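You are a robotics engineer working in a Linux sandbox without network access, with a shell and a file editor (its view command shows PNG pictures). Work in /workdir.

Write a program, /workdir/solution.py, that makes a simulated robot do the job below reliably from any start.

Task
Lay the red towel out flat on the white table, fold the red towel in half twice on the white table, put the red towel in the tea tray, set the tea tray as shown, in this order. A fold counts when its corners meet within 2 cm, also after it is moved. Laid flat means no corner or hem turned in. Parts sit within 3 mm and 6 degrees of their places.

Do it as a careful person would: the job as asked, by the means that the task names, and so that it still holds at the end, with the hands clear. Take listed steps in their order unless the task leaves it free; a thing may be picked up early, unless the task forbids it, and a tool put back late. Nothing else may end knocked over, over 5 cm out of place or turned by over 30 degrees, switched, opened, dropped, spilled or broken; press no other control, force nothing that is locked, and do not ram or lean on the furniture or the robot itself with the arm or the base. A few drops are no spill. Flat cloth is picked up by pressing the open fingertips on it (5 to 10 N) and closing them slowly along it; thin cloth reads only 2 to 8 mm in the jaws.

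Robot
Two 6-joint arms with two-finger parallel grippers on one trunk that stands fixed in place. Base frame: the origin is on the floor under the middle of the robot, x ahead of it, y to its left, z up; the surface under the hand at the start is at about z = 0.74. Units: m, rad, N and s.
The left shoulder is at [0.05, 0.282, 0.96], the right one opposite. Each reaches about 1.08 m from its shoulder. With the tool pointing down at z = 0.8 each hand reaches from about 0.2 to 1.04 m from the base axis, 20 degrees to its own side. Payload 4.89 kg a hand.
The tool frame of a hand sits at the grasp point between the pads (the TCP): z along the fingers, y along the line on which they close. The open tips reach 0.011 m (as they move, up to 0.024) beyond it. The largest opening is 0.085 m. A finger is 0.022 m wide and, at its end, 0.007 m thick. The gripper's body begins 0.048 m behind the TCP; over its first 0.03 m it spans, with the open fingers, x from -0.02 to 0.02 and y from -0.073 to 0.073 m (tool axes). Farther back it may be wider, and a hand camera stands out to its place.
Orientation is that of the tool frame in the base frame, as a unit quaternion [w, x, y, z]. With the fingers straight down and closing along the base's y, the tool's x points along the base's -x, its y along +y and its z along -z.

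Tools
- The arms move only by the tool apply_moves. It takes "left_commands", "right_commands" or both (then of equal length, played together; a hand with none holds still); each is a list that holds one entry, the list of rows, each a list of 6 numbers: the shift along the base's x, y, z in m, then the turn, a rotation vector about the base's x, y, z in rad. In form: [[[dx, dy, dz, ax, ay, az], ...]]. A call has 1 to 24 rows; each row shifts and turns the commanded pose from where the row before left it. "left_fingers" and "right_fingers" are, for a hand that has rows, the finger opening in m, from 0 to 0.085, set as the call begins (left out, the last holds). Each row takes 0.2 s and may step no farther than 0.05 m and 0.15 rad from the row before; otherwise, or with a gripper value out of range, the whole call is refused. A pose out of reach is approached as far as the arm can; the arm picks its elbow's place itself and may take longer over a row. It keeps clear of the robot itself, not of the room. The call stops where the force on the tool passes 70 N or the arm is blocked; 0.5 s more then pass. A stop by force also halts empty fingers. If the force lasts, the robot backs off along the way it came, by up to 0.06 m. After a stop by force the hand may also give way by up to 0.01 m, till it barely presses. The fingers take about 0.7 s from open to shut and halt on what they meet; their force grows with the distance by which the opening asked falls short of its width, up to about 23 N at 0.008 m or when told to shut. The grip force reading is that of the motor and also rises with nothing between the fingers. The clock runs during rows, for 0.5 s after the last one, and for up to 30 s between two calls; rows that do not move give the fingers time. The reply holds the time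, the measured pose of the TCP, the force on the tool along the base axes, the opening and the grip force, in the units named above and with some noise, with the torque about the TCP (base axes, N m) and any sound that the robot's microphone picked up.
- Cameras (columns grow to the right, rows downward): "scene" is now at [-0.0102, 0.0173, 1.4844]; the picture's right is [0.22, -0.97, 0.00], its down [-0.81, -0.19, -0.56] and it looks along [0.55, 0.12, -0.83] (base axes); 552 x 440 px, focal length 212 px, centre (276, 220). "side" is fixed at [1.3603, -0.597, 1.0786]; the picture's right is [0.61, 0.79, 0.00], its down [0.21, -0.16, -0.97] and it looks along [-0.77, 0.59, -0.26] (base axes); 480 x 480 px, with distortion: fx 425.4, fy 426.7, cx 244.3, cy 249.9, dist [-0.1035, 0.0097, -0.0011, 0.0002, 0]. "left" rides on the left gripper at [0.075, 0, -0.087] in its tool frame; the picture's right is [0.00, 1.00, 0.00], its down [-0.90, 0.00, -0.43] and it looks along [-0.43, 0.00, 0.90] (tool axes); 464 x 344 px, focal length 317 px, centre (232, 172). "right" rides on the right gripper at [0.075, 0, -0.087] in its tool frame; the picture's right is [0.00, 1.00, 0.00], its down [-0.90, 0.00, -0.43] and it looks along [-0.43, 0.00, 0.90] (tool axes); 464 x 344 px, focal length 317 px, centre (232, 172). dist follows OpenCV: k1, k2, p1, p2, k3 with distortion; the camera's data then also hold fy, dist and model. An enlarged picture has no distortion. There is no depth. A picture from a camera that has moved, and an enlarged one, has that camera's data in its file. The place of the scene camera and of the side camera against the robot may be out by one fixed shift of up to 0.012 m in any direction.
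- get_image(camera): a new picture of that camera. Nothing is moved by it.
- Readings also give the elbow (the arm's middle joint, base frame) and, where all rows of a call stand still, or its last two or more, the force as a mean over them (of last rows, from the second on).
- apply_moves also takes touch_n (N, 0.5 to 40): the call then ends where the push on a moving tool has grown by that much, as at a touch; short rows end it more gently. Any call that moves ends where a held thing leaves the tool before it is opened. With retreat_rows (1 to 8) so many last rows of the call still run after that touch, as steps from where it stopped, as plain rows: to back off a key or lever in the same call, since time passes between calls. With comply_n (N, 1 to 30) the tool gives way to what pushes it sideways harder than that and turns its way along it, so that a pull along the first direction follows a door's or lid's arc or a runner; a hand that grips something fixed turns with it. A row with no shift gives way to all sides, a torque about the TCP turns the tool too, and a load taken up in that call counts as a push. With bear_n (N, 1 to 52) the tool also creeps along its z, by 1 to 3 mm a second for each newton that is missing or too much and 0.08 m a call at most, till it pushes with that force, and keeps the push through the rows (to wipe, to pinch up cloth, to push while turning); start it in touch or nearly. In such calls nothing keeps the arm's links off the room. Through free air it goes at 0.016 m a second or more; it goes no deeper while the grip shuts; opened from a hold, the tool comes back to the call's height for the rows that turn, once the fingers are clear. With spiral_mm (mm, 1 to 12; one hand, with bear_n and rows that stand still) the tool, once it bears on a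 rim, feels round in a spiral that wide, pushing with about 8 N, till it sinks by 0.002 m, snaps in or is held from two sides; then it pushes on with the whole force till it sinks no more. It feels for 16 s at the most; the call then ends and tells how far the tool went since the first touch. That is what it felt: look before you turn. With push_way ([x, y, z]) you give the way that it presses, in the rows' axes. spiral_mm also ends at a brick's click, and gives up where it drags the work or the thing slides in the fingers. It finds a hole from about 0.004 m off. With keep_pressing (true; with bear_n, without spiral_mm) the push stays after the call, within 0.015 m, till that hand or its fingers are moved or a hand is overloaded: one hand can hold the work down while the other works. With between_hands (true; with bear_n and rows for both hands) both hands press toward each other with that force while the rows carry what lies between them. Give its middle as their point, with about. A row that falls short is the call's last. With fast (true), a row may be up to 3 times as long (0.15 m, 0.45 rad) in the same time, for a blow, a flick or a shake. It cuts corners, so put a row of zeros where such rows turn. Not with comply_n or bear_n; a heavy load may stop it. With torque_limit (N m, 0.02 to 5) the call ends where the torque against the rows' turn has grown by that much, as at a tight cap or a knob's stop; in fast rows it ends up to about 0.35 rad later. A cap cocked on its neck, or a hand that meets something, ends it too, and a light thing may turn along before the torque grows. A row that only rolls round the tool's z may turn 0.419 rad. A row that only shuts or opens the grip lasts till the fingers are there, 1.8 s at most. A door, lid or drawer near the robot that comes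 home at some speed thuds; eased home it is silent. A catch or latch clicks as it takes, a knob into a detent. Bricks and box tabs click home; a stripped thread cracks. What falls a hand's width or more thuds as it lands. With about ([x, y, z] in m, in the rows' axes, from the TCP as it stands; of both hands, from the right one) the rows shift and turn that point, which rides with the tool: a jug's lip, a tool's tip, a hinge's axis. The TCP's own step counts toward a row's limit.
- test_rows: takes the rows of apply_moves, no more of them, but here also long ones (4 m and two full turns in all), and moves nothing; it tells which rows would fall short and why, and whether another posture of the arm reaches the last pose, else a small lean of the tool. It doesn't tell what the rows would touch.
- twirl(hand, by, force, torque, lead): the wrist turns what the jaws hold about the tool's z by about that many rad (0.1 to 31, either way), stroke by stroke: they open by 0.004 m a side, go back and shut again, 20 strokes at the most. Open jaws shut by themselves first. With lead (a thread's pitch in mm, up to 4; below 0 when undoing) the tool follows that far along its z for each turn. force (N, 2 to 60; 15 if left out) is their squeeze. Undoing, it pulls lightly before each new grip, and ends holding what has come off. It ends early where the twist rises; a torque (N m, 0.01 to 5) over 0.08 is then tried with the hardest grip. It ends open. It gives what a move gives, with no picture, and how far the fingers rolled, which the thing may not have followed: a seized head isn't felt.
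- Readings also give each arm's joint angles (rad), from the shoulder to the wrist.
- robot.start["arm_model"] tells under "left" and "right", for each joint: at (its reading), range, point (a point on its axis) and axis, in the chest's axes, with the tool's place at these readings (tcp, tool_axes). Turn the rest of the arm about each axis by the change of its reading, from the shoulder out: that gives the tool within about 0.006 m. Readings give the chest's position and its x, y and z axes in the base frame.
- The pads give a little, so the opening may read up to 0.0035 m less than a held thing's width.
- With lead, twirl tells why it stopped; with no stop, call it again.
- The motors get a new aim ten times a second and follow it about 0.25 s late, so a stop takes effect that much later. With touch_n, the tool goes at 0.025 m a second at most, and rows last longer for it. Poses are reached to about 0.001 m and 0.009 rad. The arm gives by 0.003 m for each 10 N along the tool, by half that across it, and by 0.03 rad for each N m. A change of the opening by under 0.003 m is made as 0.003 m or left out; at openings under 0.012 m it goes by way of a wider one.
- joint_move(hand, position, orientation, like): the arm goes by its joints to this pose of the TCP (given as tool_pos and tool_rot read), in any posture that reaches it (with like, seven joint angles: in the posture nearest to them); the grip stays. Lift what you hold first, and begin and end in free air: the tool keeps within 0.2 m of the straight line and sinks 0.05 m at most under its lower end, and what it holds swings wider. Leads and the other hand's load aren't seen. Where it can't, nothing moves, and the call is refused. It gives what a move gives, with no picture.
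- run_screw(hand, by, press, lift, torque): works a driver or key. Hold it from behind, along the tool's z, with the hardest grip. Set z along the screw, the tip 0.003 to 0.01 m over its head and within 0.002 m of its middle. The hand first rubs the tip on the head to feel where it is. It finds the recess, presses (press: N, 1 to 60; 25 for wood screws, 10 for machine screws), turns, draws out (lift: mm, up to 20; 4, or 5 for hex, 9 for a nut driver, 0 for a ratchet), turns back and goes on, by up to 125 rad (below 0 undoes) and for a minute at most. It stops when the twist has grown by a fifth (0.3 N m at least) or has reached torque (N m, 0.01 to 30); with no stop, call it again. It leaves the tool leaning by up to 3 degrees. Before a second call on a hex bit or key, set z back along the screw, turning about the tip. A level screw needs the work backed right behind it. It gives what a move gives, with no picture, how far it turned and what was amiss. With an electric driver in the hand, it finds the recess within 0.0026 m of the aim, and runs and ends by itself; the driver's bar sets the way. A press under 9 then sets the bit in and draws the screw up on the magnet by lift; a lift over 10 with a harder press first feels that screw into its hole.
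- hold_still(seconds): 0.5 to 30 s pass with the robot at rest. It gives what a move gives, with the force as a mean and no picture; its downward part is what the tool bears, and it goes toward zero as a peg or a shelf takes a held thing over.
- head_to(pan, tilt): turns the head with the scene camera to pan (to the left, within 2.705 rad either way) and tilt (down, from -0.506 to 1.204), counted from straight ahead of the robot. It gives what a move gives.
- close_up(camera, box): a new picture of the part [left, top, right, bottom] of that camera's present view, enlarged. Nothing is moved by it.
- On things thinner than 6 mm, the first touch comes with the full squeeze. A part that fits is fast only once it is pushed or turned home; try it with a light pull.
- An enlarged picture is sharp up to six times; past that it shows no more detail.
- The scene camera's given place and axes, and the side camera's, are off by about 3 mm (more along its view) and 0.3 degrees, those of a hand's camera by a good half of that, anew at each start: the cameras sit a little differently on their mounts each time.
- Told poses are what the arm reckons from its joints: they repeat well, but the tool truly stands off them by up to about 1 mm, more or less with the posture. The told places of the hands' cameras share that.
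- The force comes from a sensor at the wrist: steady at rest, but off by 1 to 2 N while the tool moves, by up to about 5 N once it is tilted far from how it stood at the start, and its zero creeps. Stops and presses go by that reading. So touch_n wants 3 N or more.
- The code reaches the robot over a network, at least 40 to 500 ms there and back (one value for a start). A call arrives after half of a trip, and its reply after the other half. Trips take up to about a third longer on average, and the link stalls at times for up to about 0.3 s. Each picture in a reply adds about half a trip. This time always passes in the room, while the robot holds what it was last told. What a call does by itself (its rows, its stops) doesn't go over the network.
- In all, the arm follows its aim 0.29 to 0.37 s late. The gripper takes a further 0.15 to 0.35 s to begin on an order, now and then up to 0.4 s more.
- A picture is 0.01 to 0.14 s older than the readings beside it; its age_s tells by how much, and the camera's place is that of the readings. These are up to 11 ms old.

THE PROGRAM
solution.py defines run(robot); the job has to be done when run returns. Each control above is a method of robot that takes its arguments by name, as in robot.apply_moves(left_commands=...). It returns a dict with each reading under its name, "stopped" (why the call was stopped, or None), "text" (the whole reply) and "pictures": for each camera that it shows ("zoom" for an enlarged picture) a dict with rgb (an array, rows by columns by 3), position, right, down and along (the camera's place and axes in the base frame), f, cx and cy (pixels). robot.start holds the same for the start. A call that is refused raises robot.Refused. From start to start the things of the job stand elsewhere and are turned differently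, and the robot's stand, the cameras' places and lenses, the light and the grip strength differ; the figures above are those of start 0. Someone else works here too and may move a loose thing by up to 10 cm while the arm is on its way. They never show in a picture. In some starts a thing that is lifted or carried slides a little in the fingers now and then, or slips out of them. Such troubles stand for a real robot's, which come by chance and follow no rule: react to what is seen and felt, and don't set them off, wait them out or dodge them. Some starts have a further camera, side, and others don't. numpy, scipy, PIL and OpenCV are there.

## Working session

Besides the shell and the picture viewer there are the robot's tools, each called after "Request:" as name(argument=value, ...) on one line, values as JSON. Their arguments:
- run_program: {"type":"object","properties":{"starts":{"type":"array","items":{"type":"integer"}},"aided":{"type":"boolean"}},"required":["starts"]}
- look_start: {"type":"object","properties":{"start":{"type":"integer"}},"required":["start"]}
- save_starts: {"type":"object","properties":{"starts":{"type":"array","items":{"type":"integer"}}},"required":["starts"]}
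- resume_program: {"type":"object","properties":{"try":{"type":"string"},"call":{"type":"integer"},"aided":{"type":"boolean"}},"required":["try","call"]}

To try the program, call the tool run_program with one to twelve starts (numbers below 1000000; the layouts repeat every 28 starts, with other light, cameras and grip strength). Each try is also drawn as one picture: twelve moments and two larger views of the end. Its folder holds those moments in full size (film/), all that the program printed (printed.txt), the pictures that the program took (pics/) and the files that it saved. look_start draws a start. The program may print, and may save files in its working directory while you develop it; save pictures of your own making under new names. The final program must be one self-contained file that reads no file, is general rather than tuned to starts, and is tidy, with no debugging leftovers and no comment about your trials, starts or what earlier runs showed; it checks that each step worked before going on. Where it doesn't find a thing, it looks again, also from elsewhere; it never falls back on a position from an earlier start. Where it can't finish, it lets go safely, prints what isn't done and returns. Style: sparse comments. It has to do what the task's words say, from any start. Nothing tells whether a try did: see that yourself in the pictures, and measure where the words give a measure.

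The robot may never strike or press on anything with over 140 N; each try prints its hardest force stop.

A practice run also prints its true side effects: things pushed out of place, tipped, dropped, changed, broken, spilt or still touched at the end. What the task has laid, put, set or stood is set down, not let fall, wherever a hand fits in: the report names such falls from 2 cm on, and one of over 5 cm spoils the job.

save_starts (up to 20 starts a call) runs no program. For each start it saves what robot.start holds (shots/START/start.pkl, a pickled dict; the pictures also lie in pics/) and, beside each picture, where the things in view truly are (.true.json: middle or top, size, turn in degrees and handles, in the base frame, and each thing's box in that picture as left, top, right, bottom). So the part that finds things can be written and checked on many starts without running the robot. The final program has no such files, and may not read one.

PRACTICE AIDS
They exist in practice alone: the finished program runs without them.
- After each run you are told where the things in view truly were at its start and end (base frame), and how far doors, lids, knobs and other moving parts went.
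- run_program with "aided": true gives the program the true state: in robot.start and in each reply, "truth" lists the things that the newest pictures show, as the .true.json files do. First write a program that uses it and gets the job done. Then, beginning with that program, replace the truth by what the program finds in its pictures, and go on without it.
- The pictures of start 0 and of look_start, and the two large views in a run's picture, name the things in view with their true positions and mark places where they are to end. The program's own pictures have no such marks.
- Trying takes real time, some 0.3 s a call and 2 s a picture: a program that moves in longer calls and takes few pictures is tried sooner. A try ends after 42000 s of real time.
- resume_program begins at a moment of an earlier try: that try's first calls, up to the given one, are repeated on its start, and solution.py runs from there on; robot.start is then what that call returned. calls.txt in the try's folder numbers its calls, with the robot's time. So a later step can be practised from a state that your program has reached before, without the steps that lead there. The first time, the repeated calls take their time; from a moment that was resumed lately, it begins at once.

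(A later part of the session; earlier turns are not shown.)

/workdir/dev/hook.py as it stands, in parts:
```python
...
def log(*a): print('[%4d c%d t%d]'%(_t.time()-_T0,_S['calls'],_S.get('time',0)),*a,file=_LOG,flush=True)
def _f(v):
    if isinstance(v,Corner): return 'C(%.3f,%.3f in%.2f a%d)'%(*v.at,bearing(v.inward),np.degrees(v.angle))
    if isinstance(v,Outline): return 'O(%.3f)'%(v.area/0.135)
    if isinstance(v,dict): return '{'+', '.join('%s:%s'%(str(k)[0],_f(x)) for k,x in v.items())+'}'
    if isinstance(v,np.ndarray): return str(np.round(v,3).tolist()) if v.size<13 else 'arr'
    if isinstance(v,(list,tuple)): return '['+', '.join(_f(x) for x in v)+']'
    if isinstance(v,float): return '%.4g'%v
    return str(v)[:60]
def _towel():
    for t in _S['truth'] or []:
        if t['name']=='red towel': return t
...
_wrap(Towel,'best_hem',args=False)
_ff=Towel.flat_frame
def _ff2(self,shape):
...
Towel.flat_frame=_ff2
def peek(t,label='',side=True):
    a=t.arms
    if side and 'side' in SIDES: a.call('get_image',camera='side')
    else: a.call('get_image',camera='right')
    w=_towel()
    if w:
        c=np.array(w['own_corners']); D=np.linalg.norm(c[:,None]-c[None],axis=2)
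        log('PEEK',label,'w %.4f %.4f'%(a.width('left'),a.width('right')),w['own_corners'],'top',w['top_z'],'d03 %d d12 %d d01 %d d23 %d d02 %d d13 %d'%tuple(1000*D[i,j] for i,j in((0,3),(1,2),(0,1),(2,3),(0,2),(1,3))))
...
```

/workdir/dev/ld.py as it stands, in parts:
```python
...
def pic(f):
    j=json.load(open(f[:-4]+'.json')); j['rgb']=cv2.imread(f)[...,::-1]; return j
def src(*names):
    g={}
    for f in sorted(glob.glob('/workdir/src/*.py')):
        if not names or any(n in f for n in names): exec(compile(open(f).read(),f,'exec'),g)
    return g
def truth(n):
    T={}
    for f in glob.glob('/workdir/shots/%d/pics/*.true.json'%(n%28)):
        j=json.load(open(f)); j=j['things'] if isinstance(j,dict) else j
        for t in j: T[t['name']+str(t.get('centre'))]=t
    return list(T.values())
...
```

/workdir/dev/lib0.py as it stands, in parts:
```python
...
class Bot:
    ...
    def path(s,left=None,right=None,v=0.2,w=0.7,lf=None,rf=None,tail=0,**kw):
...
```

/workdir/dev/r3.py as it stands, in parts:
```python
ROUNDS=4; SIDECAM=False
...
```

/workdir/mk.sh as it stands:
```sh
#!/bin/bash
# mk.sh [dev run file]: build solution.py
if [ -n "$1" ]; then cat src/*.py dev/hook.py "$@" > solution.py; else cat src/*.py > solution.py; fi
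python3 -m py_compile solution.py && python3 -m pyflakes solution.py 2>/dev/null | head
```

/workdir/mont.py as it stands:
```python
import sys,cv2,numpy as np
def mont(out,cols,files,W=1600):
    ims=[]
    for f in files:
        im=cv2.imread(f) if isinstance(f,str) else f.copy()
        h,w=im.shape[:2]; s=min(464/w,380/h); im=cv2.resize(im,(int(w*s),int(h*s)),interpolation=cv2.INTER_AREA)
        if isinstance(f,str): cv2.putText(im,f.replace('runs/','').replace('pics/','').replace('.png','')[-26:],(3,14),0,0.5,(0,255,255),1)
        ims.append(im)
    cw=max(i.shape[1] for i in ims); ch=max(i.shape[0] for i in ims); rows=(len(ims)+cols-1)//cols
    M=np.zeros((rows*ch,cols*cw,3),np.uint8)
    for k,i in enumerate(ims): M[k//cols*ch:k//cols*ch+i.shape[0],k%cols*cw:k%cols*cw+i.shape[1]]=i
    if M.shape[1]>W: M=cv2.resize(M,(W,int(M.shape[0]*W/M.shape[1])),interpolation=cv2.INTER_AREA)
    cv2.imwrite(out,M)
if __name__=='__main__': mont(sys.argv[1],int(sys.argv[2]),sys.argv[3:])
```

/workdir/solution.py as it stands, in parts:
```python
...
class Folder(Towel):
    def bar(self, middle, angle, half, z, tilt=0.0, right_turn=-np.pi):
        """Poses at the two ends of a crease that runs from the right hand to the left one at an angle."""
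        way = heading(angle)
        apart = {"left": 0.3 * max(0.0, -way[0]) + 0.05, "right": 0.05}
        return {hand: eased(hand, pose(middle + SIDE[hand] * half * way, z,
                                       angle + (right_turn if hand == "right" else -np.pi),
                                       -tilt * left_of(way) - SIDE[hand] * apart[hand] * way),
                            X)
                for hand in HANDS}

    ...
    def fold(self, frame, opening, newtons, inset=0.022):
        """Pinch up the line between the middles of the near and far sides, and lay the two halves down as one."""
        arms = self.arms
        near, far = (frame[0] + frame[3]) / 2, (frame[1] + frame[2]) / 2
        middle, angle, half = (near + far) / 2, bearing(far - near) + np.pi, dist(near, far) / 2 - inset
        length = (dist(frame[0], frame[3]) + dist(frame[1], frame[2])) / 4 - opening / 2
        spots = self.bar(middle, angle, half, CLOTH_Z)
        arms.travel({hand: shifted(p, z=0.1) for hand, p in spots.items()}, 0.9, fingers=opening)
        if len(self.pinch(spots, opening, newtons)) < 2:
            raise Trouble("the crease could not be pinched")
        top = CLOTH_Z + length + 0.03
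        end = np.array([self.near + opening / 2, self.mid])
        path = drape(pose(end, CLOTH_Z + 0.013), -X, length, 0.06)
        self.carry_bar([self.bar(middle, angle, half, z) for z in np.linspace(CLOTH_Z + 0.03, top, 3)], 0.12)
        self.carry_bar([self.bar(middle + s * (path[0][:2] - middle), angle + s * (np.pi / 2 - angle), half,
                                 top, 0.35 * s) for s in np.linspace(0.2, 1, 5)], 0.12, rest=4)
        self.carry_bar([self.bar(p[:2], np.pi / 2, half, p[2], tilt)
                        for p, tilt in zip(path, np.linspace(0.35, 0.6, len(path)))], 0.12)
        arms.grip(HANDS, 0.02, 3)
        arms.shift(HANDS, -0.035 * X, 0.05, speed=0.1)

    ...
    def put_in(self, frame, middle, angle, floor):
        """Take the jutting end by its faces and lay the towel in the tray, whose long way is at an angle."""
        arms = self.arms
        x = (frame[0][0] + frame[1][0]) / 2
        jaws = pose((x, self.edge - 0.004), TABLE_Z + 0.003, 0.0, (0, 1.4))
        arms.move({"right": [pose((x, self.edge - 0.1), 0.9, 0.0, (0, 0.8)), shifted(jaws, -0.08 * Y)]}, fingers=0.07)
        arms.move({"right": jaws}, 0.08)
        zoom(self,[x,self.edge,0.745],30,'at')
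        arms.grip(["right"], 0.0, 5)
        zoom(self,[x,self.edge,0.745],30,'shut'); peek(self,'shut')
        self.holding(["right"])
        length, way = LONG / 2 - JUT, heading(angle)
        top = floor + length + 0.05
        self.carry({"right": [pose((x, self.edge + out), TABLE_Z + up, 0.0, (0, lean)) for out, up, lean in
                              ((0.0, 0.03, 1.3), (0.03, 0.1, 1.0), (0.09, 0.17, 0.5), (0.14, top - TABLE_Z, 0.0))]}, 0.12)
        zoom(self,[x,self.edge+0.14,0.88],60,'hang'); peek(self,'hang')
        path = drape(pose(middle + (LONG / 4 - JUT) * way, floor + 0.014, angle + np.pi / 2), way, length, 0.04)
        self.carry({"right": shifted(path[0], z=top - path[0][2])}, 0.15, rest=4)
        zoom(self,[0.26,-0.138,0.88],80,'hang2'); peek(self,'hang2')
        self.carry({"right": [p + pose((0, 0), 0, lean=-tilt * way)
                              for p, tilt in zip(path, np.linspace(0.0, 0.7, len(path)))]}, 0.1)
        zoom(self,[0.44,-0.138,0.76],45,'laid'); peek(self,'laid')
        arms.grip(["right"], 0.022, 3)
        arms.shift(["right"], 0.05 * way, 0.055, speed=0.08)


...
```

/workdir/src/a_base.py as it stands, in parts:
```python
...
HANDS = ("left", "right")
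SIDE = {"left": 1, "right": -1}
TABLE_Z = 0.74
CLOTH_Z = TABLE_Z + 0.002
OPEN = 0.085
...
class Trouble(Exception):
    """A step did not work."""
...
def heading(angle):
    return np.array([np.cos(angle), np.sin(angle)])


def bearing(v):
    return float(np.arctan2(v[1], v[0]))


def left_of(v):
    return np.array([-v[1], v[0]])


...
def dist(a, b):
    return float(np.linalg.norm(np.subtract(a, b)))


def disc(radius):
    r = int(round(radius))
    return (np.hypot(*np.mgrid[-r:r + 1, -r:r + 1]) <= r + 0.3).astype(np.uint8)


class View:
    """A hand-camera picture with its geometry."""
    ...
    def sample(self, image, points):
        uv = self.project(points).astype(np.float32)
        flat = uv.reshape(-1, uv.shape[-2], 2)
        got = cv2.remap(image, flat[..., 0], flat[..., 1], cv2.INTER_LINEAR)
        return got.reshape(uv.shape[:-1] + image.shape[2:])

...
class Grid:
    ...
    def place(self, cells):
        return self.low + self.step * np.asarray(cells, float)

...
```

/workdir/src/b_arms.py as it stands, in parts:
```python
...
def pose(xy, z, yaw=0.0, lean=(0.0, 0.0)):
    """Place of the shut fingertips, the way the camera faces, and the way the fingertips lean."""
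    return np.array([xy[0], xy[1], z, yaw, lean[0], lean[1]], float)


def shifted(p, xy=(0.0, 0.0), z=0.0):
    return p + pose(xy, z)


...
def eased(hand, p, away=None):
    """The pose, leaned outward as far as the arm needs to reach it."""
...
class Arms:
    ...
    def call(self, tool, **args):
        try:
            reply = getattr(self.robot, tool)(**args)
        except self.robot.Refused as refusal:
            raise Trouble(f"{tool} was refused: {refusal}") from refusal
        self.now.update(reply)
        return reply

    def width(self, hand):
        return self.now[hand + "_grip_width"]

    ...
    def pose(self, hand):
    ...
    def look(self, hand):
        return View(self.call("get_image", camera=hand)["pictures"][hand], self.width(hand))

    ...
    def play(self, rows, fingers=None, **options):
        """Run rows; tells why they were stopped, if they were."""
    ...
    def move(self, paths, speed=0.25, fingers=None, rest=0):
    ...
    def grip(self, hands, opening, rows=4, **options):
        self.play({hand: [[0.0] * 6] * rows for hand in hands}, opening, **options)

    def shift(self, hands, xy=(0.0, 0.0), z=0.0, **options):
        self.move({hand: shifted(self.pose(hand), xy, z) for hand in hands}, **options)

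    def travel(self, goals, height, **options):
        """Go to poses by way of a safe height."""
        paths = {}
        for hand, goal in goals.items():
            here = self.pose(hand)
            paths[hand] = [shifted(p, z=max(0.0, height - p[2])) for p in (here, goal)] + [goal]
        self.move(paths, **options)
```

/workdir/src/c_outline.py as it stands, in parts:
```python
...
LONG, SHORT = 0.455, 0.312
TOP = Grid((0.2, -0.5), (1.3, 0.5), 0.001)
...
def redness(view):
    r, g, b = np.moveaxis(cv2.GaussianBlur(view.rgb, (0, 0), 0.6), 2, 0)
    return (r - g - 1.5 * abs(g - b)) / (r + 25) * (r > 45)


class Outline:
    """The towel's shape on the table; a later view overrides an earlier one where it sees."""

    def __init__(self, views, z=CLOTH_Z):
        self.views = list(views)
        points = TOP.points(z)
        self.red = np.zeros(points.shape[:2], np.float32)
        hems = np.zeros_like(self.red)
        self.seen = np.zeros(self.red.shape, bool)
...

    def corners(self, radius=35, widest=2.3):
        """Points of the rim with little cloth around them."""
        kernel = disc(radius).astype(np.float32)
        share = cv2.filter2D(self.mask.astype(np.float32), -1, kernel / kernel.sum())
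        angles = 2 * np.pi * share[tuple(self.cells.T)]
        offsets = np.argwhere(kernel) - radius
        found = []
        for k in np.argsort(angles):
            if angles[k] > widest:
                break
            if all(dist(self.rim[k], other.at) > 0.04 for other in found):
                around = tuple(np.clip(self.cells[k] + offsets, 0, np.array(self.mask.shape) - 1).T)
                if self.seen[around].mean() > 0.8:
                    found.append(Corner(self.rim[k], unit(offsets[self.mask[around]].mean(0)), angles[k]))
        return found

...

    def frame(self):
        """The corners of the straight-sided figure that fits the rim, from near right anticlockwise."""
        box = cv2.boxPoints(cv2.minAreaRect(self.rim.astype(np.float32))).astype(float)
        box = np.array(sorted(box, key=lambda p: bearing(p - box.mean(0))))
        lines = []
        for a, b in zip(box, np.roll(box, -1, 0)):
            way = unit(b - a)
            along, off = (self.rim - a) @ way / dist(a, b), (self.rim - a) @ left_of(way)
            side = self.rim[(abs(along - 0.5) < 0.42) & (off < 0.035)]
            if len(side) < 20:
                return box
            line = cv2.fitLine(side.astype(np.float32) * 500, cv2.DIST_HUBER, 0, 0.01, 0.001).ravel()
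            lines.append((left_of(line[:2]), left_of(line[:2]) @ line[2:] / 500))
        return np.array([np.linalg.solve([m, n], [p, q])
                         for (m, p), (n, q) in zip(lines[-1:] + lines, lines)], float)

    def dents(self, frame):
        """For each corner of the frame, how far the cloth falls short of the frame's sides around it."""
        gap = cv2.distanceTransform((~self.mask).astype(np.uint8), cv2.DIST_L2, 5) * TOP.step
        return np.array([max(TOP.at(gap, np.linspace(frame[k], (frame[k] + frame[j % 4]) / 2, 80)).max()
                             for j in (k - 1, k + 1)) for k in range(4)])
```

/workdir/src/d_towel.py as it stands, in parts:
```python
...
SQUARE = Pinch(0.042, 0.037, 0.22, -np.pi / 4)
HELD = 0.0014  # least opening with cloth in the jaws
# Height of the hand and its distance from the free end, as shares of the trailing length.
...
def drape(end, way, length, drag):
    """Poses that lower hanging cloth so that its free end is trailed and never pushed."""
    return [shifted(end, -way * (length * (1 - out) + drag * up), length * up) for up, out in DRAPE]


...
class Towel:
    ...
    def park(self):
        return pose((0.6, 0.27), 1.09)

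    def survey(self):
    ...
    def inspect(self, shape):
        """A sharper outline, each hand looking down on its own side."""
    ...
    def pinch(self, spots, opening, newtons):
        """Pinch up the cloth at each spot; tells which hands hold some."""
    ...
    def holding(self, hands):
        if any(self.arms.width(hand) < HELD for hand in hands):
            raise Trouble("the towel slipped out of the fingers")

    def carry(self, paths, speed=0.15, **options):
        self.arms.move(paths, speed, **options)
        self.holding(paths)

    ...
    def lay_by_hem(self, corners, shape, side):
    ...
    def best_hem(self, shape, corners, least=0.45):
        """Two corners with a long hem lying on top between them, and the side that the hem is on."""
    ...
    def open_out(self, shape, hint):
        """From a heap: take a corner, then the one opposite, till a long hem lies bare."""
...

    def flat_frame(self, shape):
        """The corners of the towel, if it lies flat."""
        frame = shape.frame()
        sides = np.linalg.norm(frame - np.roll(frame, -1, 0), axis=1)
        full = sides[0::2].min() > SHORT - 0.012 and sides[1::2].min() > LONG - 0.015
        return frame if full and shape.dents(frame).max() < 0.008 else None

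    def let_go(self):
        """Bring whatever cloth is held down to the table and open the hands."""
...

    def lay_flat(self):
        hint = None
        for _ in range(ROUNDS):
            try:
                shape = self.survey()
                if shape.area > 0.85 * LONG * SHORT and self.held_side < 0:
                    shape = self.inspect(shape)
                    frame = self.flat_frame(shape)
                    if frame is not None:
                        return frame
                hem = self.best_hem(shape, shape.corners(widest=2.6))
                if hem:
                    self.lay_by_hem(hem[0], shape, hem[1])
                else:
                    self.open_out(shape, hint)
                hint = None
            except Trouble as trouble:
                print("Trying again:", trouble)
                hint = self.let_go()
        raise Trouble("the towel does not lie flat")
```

View /workdir/v/m1.png

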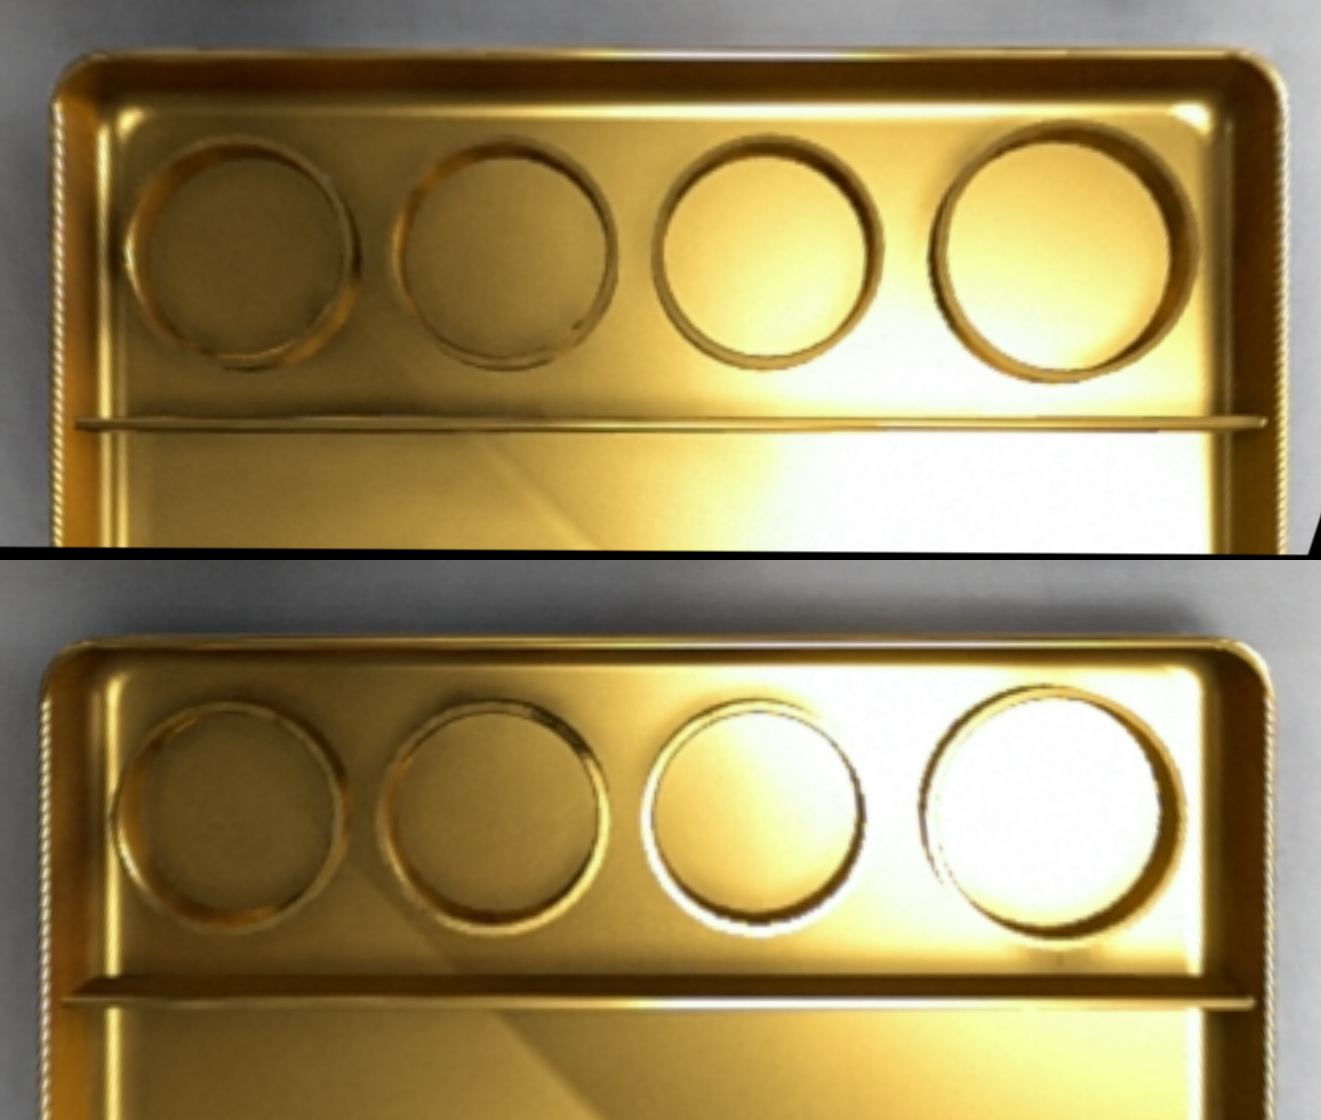

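```bash
cd /workdir && python3 - <<'E'
import sys; sys.path.insert(0,'dev')
from ld import *
g=src(); globals().update(g)
ims=[]
for s in (0,2,3,5,14,19):
    f=sorted(glob.glob('runs/030_start%d/pics/*_right.png'%s))[5]
    v=View(pic(f)); print(f,v.origin)
    im=np.clip(v.rgb,0,255).astype(np.uint8)[...,::-1].copy()
    ims.append(im)
cv2.imwrite('v/m1.png',np.vstack([np.hstack(ims[:3]),np.hstack(ims[3:])]))
for n in range(28):
    T=truth(n); print(n,[(t['centre'][:2],t['yaw']) for t in T if t['name']=='tea tray' and 'centre' in t],[(t['name'][:2],t['centre'],t['tilt']) for t in T if t['name'] in('glass holder','gold-rimmed tea glass','sugar shaker') and t['tilt']>3])
E
```

```text
runs/030_start0/pics/014_right.png [0.4296 0.2358 1.1165]
runs/030_start2/pics/015_right.png [0.4303 0.2351 1.1166]
runs/030_start3/pics/014_right.png [0.43   0.2351 1.1173]
runs/030_start5/pics/014_right.png [0.4294 0.2356 1.1172]
runs/030_start14/pics/014_right.png [0.4298 0.2354 1.1161]
runs/030_start19/pics/014_right.png [0.4299 0.2354 1.1168]
0 [([0.395, -0.095], 0.0)] []
1 [([0.395, -0.095], 0.0)] []
2 [] []
3 [] []
4 [] []
5 [] []
6 [([0.395, -0.145], 0.0)] []
7 [] []
8 [([0.395, -0.095], 0.0)] []
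9 [([0.395, -0.145], 0.0)] [('go', [0.391, 0.078, 0.762], 87), ('go', [0.448, 0.141, 0.781], 5)]
10 [([0.395, -0.095], 0.0)] []
11 [([0.395, -0.095], 0.0)] []
12 [([0.395, -0.145], 0.0)] []
13 [] []
14 [([0.395, -0.095], 0.0)] []
15 [([0.395, -0.095], 0.0)] []
16 [] []
17 [([0.395, -0.145], 0.0)] []
18 [([0.395, -0.095], 0.0)] []
19 [] []
20 [([0.395, -0.095], 0.0)] []
21 [([0.395, -0.095], 0.0)] []
22 [] []
23 [] []
24 [([0.395, -0.145], 0.0)] []
25 [([0.395, -0.095], 0.0)] []
26 [([0.395, -0.095], 0.0)] []
27 [([0.395, -0.095], 0.0)] []
```

View /workdir/v/m1.png

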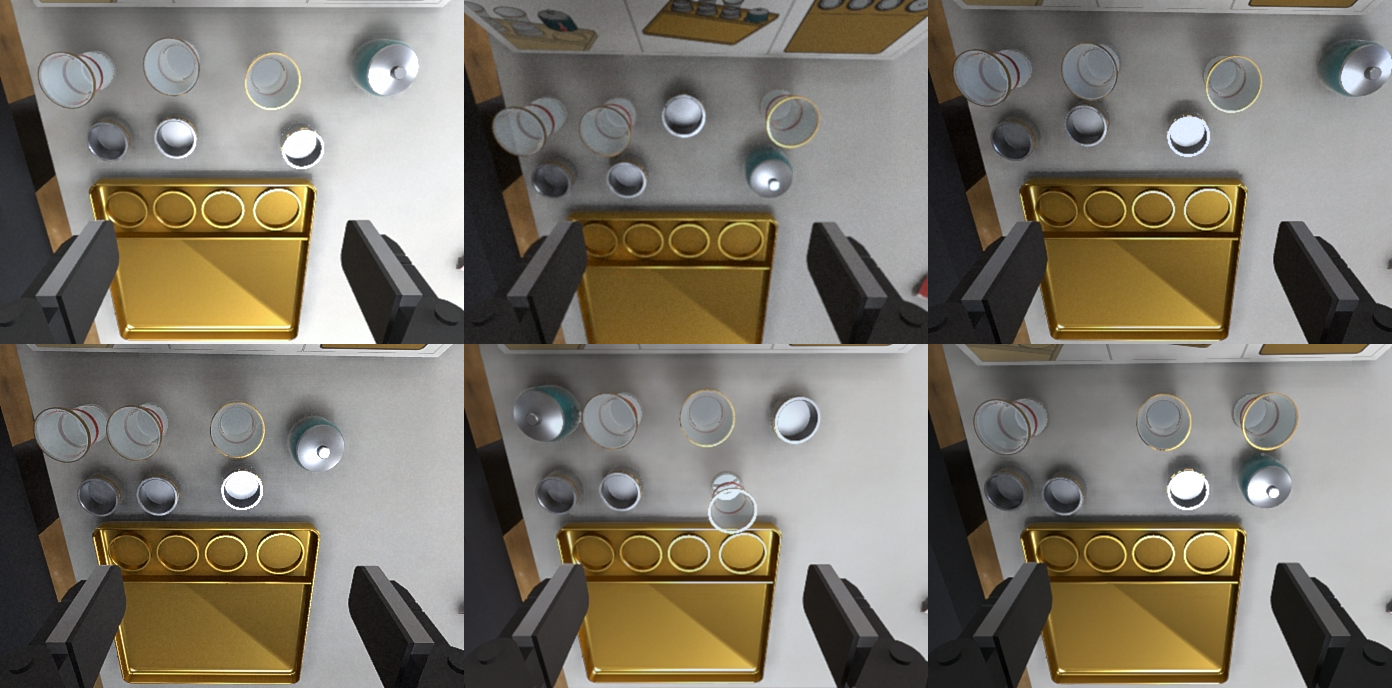

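```bash
cd /workdir && python3 - <<'E'
import re
p='src/c_outline.py'; s=open(p).read()
old_head=s[s.index('class Outline:'):s.index('    def corners(self')]
new_head='''def closed(mask):
    return cv2.morphologyEx(mask.astype(np.uint8), cv2.MORPH_CLOSE, disc(8)) > 0


def largest(mask):
    labels, count = ndimage.label(mask)
    if not count:
        return mask
    return ndimage.binary_fill_holes(labels == np.bincount(labels[mask]).argmax())


def sides(frame):
    return np.linalg.norm(frame - np.roll(frame, -1, 0), axis=1)


class Shape:
    """A patch of the table's grid."""

    def __init__(self, mask, name):
        self.mask = largest(mask)
        self.area = self.mask.sum() * TOP.step ** 2
        if self.area < 0.003:
            raise Trouble(f"the {name} is not in sight")
        contours, _ = cv2.findContours(self.mask.astype(np.uint8), cv2.RETR_EXTERNAL,
                                       cv2.CHAIN_APPROX_NONE)
        self.cells = contours[0][:, 0, ::-1]
        self.rim = TOP.place(self.cells)
        self.middle = TOP.place(np.argwhere(self.mask).mean(0))

'''+s[s.index('    def frame(self)'):].rstrip()+'''


class Outline(Shape):
    """The towel's shape on the table; a later view overrides an earlier one where it sees."""

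    def __init__(self, views, z=CLOTH_Z):
        self.views = list(views)
        points = TOP.points(z)
        self.red = np.zeros(points.shape[:2], np.float32)
        hems = np.zeros_like(self.red)
        self.seen = np.zeros(self.red.shape, bool)
        self.changed = 0.0
        for view in self.views:
            image = np.maximum(redness(view), 0)
            thin = cv2.morphologyEx(image, cv2.MORPH_TOPHAT, disc(3))
            sees, red = view.sees(points), view.sample(image, points)
            old, new = (closed(part > 0.24) & sees & self.seen for part in (self.red, red))
            self.changed = (old ^ new).sum() / max((old | new).sum(), 3000)
            self.red[sees], hems[sees] = red[sees], view.sample(thin, points)[sees]
            self.seen |= sees
        solid = largest(closed(cv2.morphologyEx((self.red > 0.24).astype(np.uint8), cv2.MORPH_OPEN, disc(2))))
        near = cv2.dilate(solid.astype(np.uint8), disc(12)) > 0
        # The outer stripes are as white as the table; only a thin red hem bounds them.
        super().__init__(closed(near & ((self.red > 0.24) | (hems > 0.045))), "towel")

'''
mid=s[s.index('    def corners(self'):s.index('    def frame(self)')].rstrip()+'\n'
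s=s[:s.index('class Outline:')]+new_head+mid
open(p,'w').write(s)

p='src/d_towel.py'; s=open(p).read()
s=s.replace('''    def flat_frame(self, shape):
        """The corners of the towel, if it lies flat."""
        frame = shape.frame()
        sides = np.linalg.norm(frame - np.roll(frame, -1, 0), axis=1)
        full = sides[0::2].min() > SHORT - 0.012 and sides[1::2].min() > LONG - 0.015
        return frame if full and shape.dents(frame).max() < 0.008 else None
''','''    def flaws(self, shape):
        """For each corner of the spread towel, whether it or a hem beside it is turned in."""
        frame = shape.frame()
        full = sides(frame)[0::2].min() > SHORT - 0.012 and sides(frame)[1::2].min() > LONG - 0.015
        return (shape.dents(frame) > 0.008) | (not full)
''')
s=s[:s.index('    def lay_flat(self)')]+'''    def lay_flat(self):
        hint, again = None, False
        for _ in range(ROUNDS):
            try:
                shape = self.survey()
                if shape.area > 0.85 * LONG * SHORT and self.held_side < 0:
                    shape = self.inspect(shape)
                    flaws = self.flaws(shape)
                    if not flaws.any():
                        return shape
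                    again = not again and not flaws[1:3].any()
                    self.held_side = 1 if again else -1
                hem = self.best_hem(shape, shape.corners(widest=2.6))
                if hem:
                    self.lay_by_hem(hem[0], shape, hem[1])
                else:
                    self.open_out(shape, hint)
                hint = None
            except Trouble as trouble:
                print("Trying again:", trouble)
                hint = self.let_go()
        raise Trouble("the towel does not lie flat")
'''
s=s.replace('HELD = 0.0014','ROUNDS = 10\nHELD = 0.0014')
open(p,'w').write(s)
E
cat > src/e_fold.py <<'E'


# ---------------------------------------------------------------- folding

Fold = namedtuple("Fold", "opening newtons deep wide")  # the pinch, and the size of the outcome
FOLDS = (Fold(0.042, 8, LONG / 2, SHORT), Fold(0.075, 5, SHORT / 2, LONG / 2))
JUT = 0.035  # how far the folded towel is pushed over the table's edge


class Folder(Towel):
    def bar(self, middle, angle, half, z, tilt=0.0):
        """Poses at the two ends of a crease that runs from the right hand to the left one at an angle."""
        way = heading(angle)
        apart = {"left": 0.3 * max(0.0, -way[0]) + 0.05, "right": 0.05}
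        return {hand: eased(hand, pose(middle + SIDE[hand] * half * way, z, angle - np.pi,
                                       -tilt * left_of(way) - SIDE[hand] * apart[hand] * way), X)
                for hand in HANDS}

    def carry_bar(self, steps, speed, **options):
        self.carry({hand: [step[hand] for step in steps] for hand in HANDS}, speed, **options)

    def fold(self, shape, how):
        """Pinch up the line between the middles of the near and far sides, and lay the two halves down as one."""
        arms, frame = self.arms, shape.frame()
        near, far = (frame[0] + frame[3]) / 2, (frame[1] + frame[2]) / 2
        middle, angle, half = (near + far) / 2, bearing(far - near) + np.pi, dist(near, far) / 2 - 0.022
        spots = self.bar(middle, angle, half, CLOTH_Z)
        arms.travel({hand: shifted(p, z=0.1) for hand, p in spots.items()}, 0.9, fingers=how.opening)
        for more in (0, 2, 4):
            for hand in self.pinch(spots, how.opening, how.newtons + more):
                del spots[hand]
            if not spots:
                break
        else:
            raise Trouble("the crease could not be pinched")
        length = how.deep - how.opening / 2
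        top = CLOTH_Z + length + 0.03
        end = np.array([self.near + how.opening / 2, self.edge + 0.025 + how.wide / 2])
        path = drape(pose(end, CLOTH_Z + 0.013), -X, length, 0.06)
        self.carry_bar([self.bar(middle, angle, half, z) for z in np.linspace(CLOTH_Z + 0.03, top, 3)], 0.12)
        self.carry_bar([self.bar(middle + s * (path[0][:2] - middle), angle + s * (np.pi / 2 - angle), half,
                                 top, 0.35 * s) for s in np.linspace(0.2, 1, 5)], 0.12, rest=4)
        self.carry_bar([self.bar(p[:2], np.pi / 2, half, p[2], tilt)
                        for p, tilt in zip(path, np.linspace(0.35, 0.6, len(path)))], 0.12)
        arms.grip(HANDS, 0.02, 3)
        arms.shift(HANDS, -0.035 * X, 0.05, speed=0.1)
        return self.close_view(end + 0.5 * length * X)

    def close_view(self, at):
        """The outline of the folded towel, from straight above."""
        self.arms.travel({"left": self.park(), "right": pose(at + 0.03 * X, 1.03, lean=(-0.25, 0))},
                         0.9, fingers=OPEN, rest=1)
        return Outline([self.arms.look("right")], CLOTH_Z + 0.002)

    def slide_out(self, shape):
        """Press on the folded towel and slide it till its open end juts over the table's edge."""
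        arms, frame = self.arms, shape.frame()
        end = (frame[0] + frame[1]) / 2
        by = self.edge - JUT - end[1]
        spot = pose(end + 0.07 * Y, CLOTH_Z - 0.008, np.pi / 2)
        arms.travel({"right": shifted(spot, z=0.03)}, 0.86, fingers=OPEN)
        arms.move({"right": shifted(spot, z=0.003)}, 0.06)
        arms.grip(["right"], OPEN, 4, bear_n=3)
        count = int(np.ceil(abs(by) / 0.008))
        arms.play({"right": [[0, by / count, 0, 0, 0, 0]] * count}, bear_n=3)
        arms.shift(["right"], z=0.08)
        return self.close_view(shape.middle + by * Y)

    def put_in(self, shape, middle, angle, floor):
        """Take the jutting end by its faces and lay the towel in the tray, whose long way is at an angle."""
        arms, frame = self.arms, shape.frame()
        x = (frame[0][0] + frame[1][0]) / 2
        jaws = pose((x, self.edge - 0.004), TABLE_Z + 0.003, 0.0, (0, 1.4))
        arms.move({"right": [pose((x, self.edge - 0.1), 0.9, 0.0, (0, 0.8)), shifted(jaws, -0.08 * Y)]}, fingers=0.07)
        arms.move({"right": jaws}, 0.08)
        arms.grip(["right"], 0.0, 5)
        self.holding(["right"])
        length, way = LONG / 2 - JUT, heading(angle)
        top = floor + length + 0.05
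        self.carry({"right": [pose((x, self.edge + out), TABLE_Z + up, 0.0, (0, lean)) for out, up, lean in
                              ((0.0, 0.03, 1.3), (0.03, 0.1, 1.0), (0.09, 0.17, 0.5), (0.14, top - TABLE_Z, 0.0))]}, 0.12)
        path = drape(pose(middle + (LONG / 4 - JUT) * way, floor + 0.014, angle + np.pi / 2), way, length, 0.04)
        self.carry({"right": shifted(path[0], z=top - path[0][2])}, 0.15, rest=4)
        self.carry({"right": [p + pose((0, 0), 0, lean=-tilt * way)
                              for p, tilt in zip(path, np.linspace(0.0, 0.7, len(path)))]}, 0.1)
        arms.grip(["right"], 0.022, 3)
        arms.shift(["right"], 0.05 * way, 0.055, speed=0.08)
E
python3 - <<'E'
p='/workdir/dev/hook.py'; s=open(p).read()
a=s.index('_ff=Towel.flat_frame'); b=s.index('def peek')
s=s[:a]+'''_ff=Towel.flaws
def _ff2(self,shape):
    r=_ff(self,shape); fr=shape.frame()
    log('FLAT' if not r.any() else 'notflat','sides',_f(sides(fr)),'dents',_f(shape.dents(fr)*1000//1))
    return r
Towel.flaws=_ff2
def _corn():
    w=_towel()
    if not w: return ''
    c=np.array(w['own_corners']); D=np.linalg.norm(c[:,None]-c[None],axis=2)
    return 'top %s '%w['top_z']+'D '+' '.join('%d'%(1000*D[i,j]) for i,j in((0,3),(1,2),(0,1),(2,3),(0,2),(1,3)))
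def said(label,shape):
    fr=shape.frame(); log(label,'at',_f(fr[0]),'sides',_f((sides(fr)*1000).round()),'dents',_f(shape.dents(fr)*1000//1),_corn())
'''+s[b:]
s=s.replace("if isinstance(v,Outline): return","if isinstance(v,Shape): return")
open(p,'w').write(s)
E
cat > dev/r5.py <<'E'
def run(robot):
    arms=Arms(robot); t=Folder(arms)
    try:
        shape=t.lay_flat()
        for how in FOLDS:
            shape=t.fold(shape,how); said('FOLD',shape)
        shape=t.slide_out(shape); said('SLID',shape)
        mid=np.array([0.395,t.edge+0.143])
        t.put_in(shape,mid,0.0,0.746); log('w',arms.width('right'))
        said('IN',t.close_view(mid))
    except Trouble as e: log('END',e); arms.call('get_image',camera='right'); log(_corn())
E
./mk.sh dev/r5.py; python3 dev/mock.py "
a=Arms(Mock()); t=Folder(a); s=t.inspect(t.survey()); print(t.flaws(s))
for how in FOLDS: s=t.fold(s,how); said('F',s)
s=t.slide_out(s); t.put_in(s,np.array([0.395,-0.138]),0.0,0.746); print(a.pose('right'))
" | tail -8; python3 dev/mock.py | tail -5
```

```text
[   1 c5 t5] FLAT sides [0.302, 0.45, 0.302, 0.45] dents [1.0, 0.0, 1.0, 0.0]
[   1 c6 t9] > pinch {l:[0.701, -0.04, 0.742, 0.002, 0.35, 0.001], r:[0.959, -0.04, 0.742, 0.002, 0.28, -0.0]} 0.042 8
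[   1 c10 t14] < pinch [left, right] w 0.0030 0.0030 
[   2 c17 t33] F at [0.739, -0.264] sides [241.0, 447.0, 252.0, 447.0] dents [2.0, 0.0, 0.0, 1.0] 
[   2 c18 t36] > pinch {l:[0.755, -0.041, 0.742, 0.0, 0.35, -0.0], r:[0.958, -0.041, 0.742, 0.0, 0.28, 0.0]} 0.075 5
[   2 c22 t41] < pinch [left, right] w 0.0030 0.0030 
[   2 c29 t58] F at [0.68, -0.264] sides [300.0, 459.0, 303.0, 417.0] dents [0.0, 0.0, 51.0, 7.0] 

[   7 c63 t120] FOLD at [0.68, -0.264] sides [300.0, 459.0, 303.0, 417.0] dents [0.0, 0.0, 51.0, 7.0] 
[   7 c70 t133] SLID at [0.768, -0.264] sides [212.0, 447.0, 213.0, 447.0] dents [0.0, 0.0, 0.0, 0.0] 
[   7 c79 t157] w 0.022
[   8 c81 t161] IN at [0.677, -0.265] sides [43.0, 274.0, 43.0, 273.0] dents [1.0, 0.0, 0.0, 0.0] 
```

```bash
cd /workdir && sed -i 's/pose(at + 0.03 \* X, 1.03, lean=(-0.25, 0))/pose(at + 0.048 * X, 1.04, lean=(-0.25, 0))/' src/e_fold.py && ./mk.sh dev/r5.py
```

```text
(no output)
```

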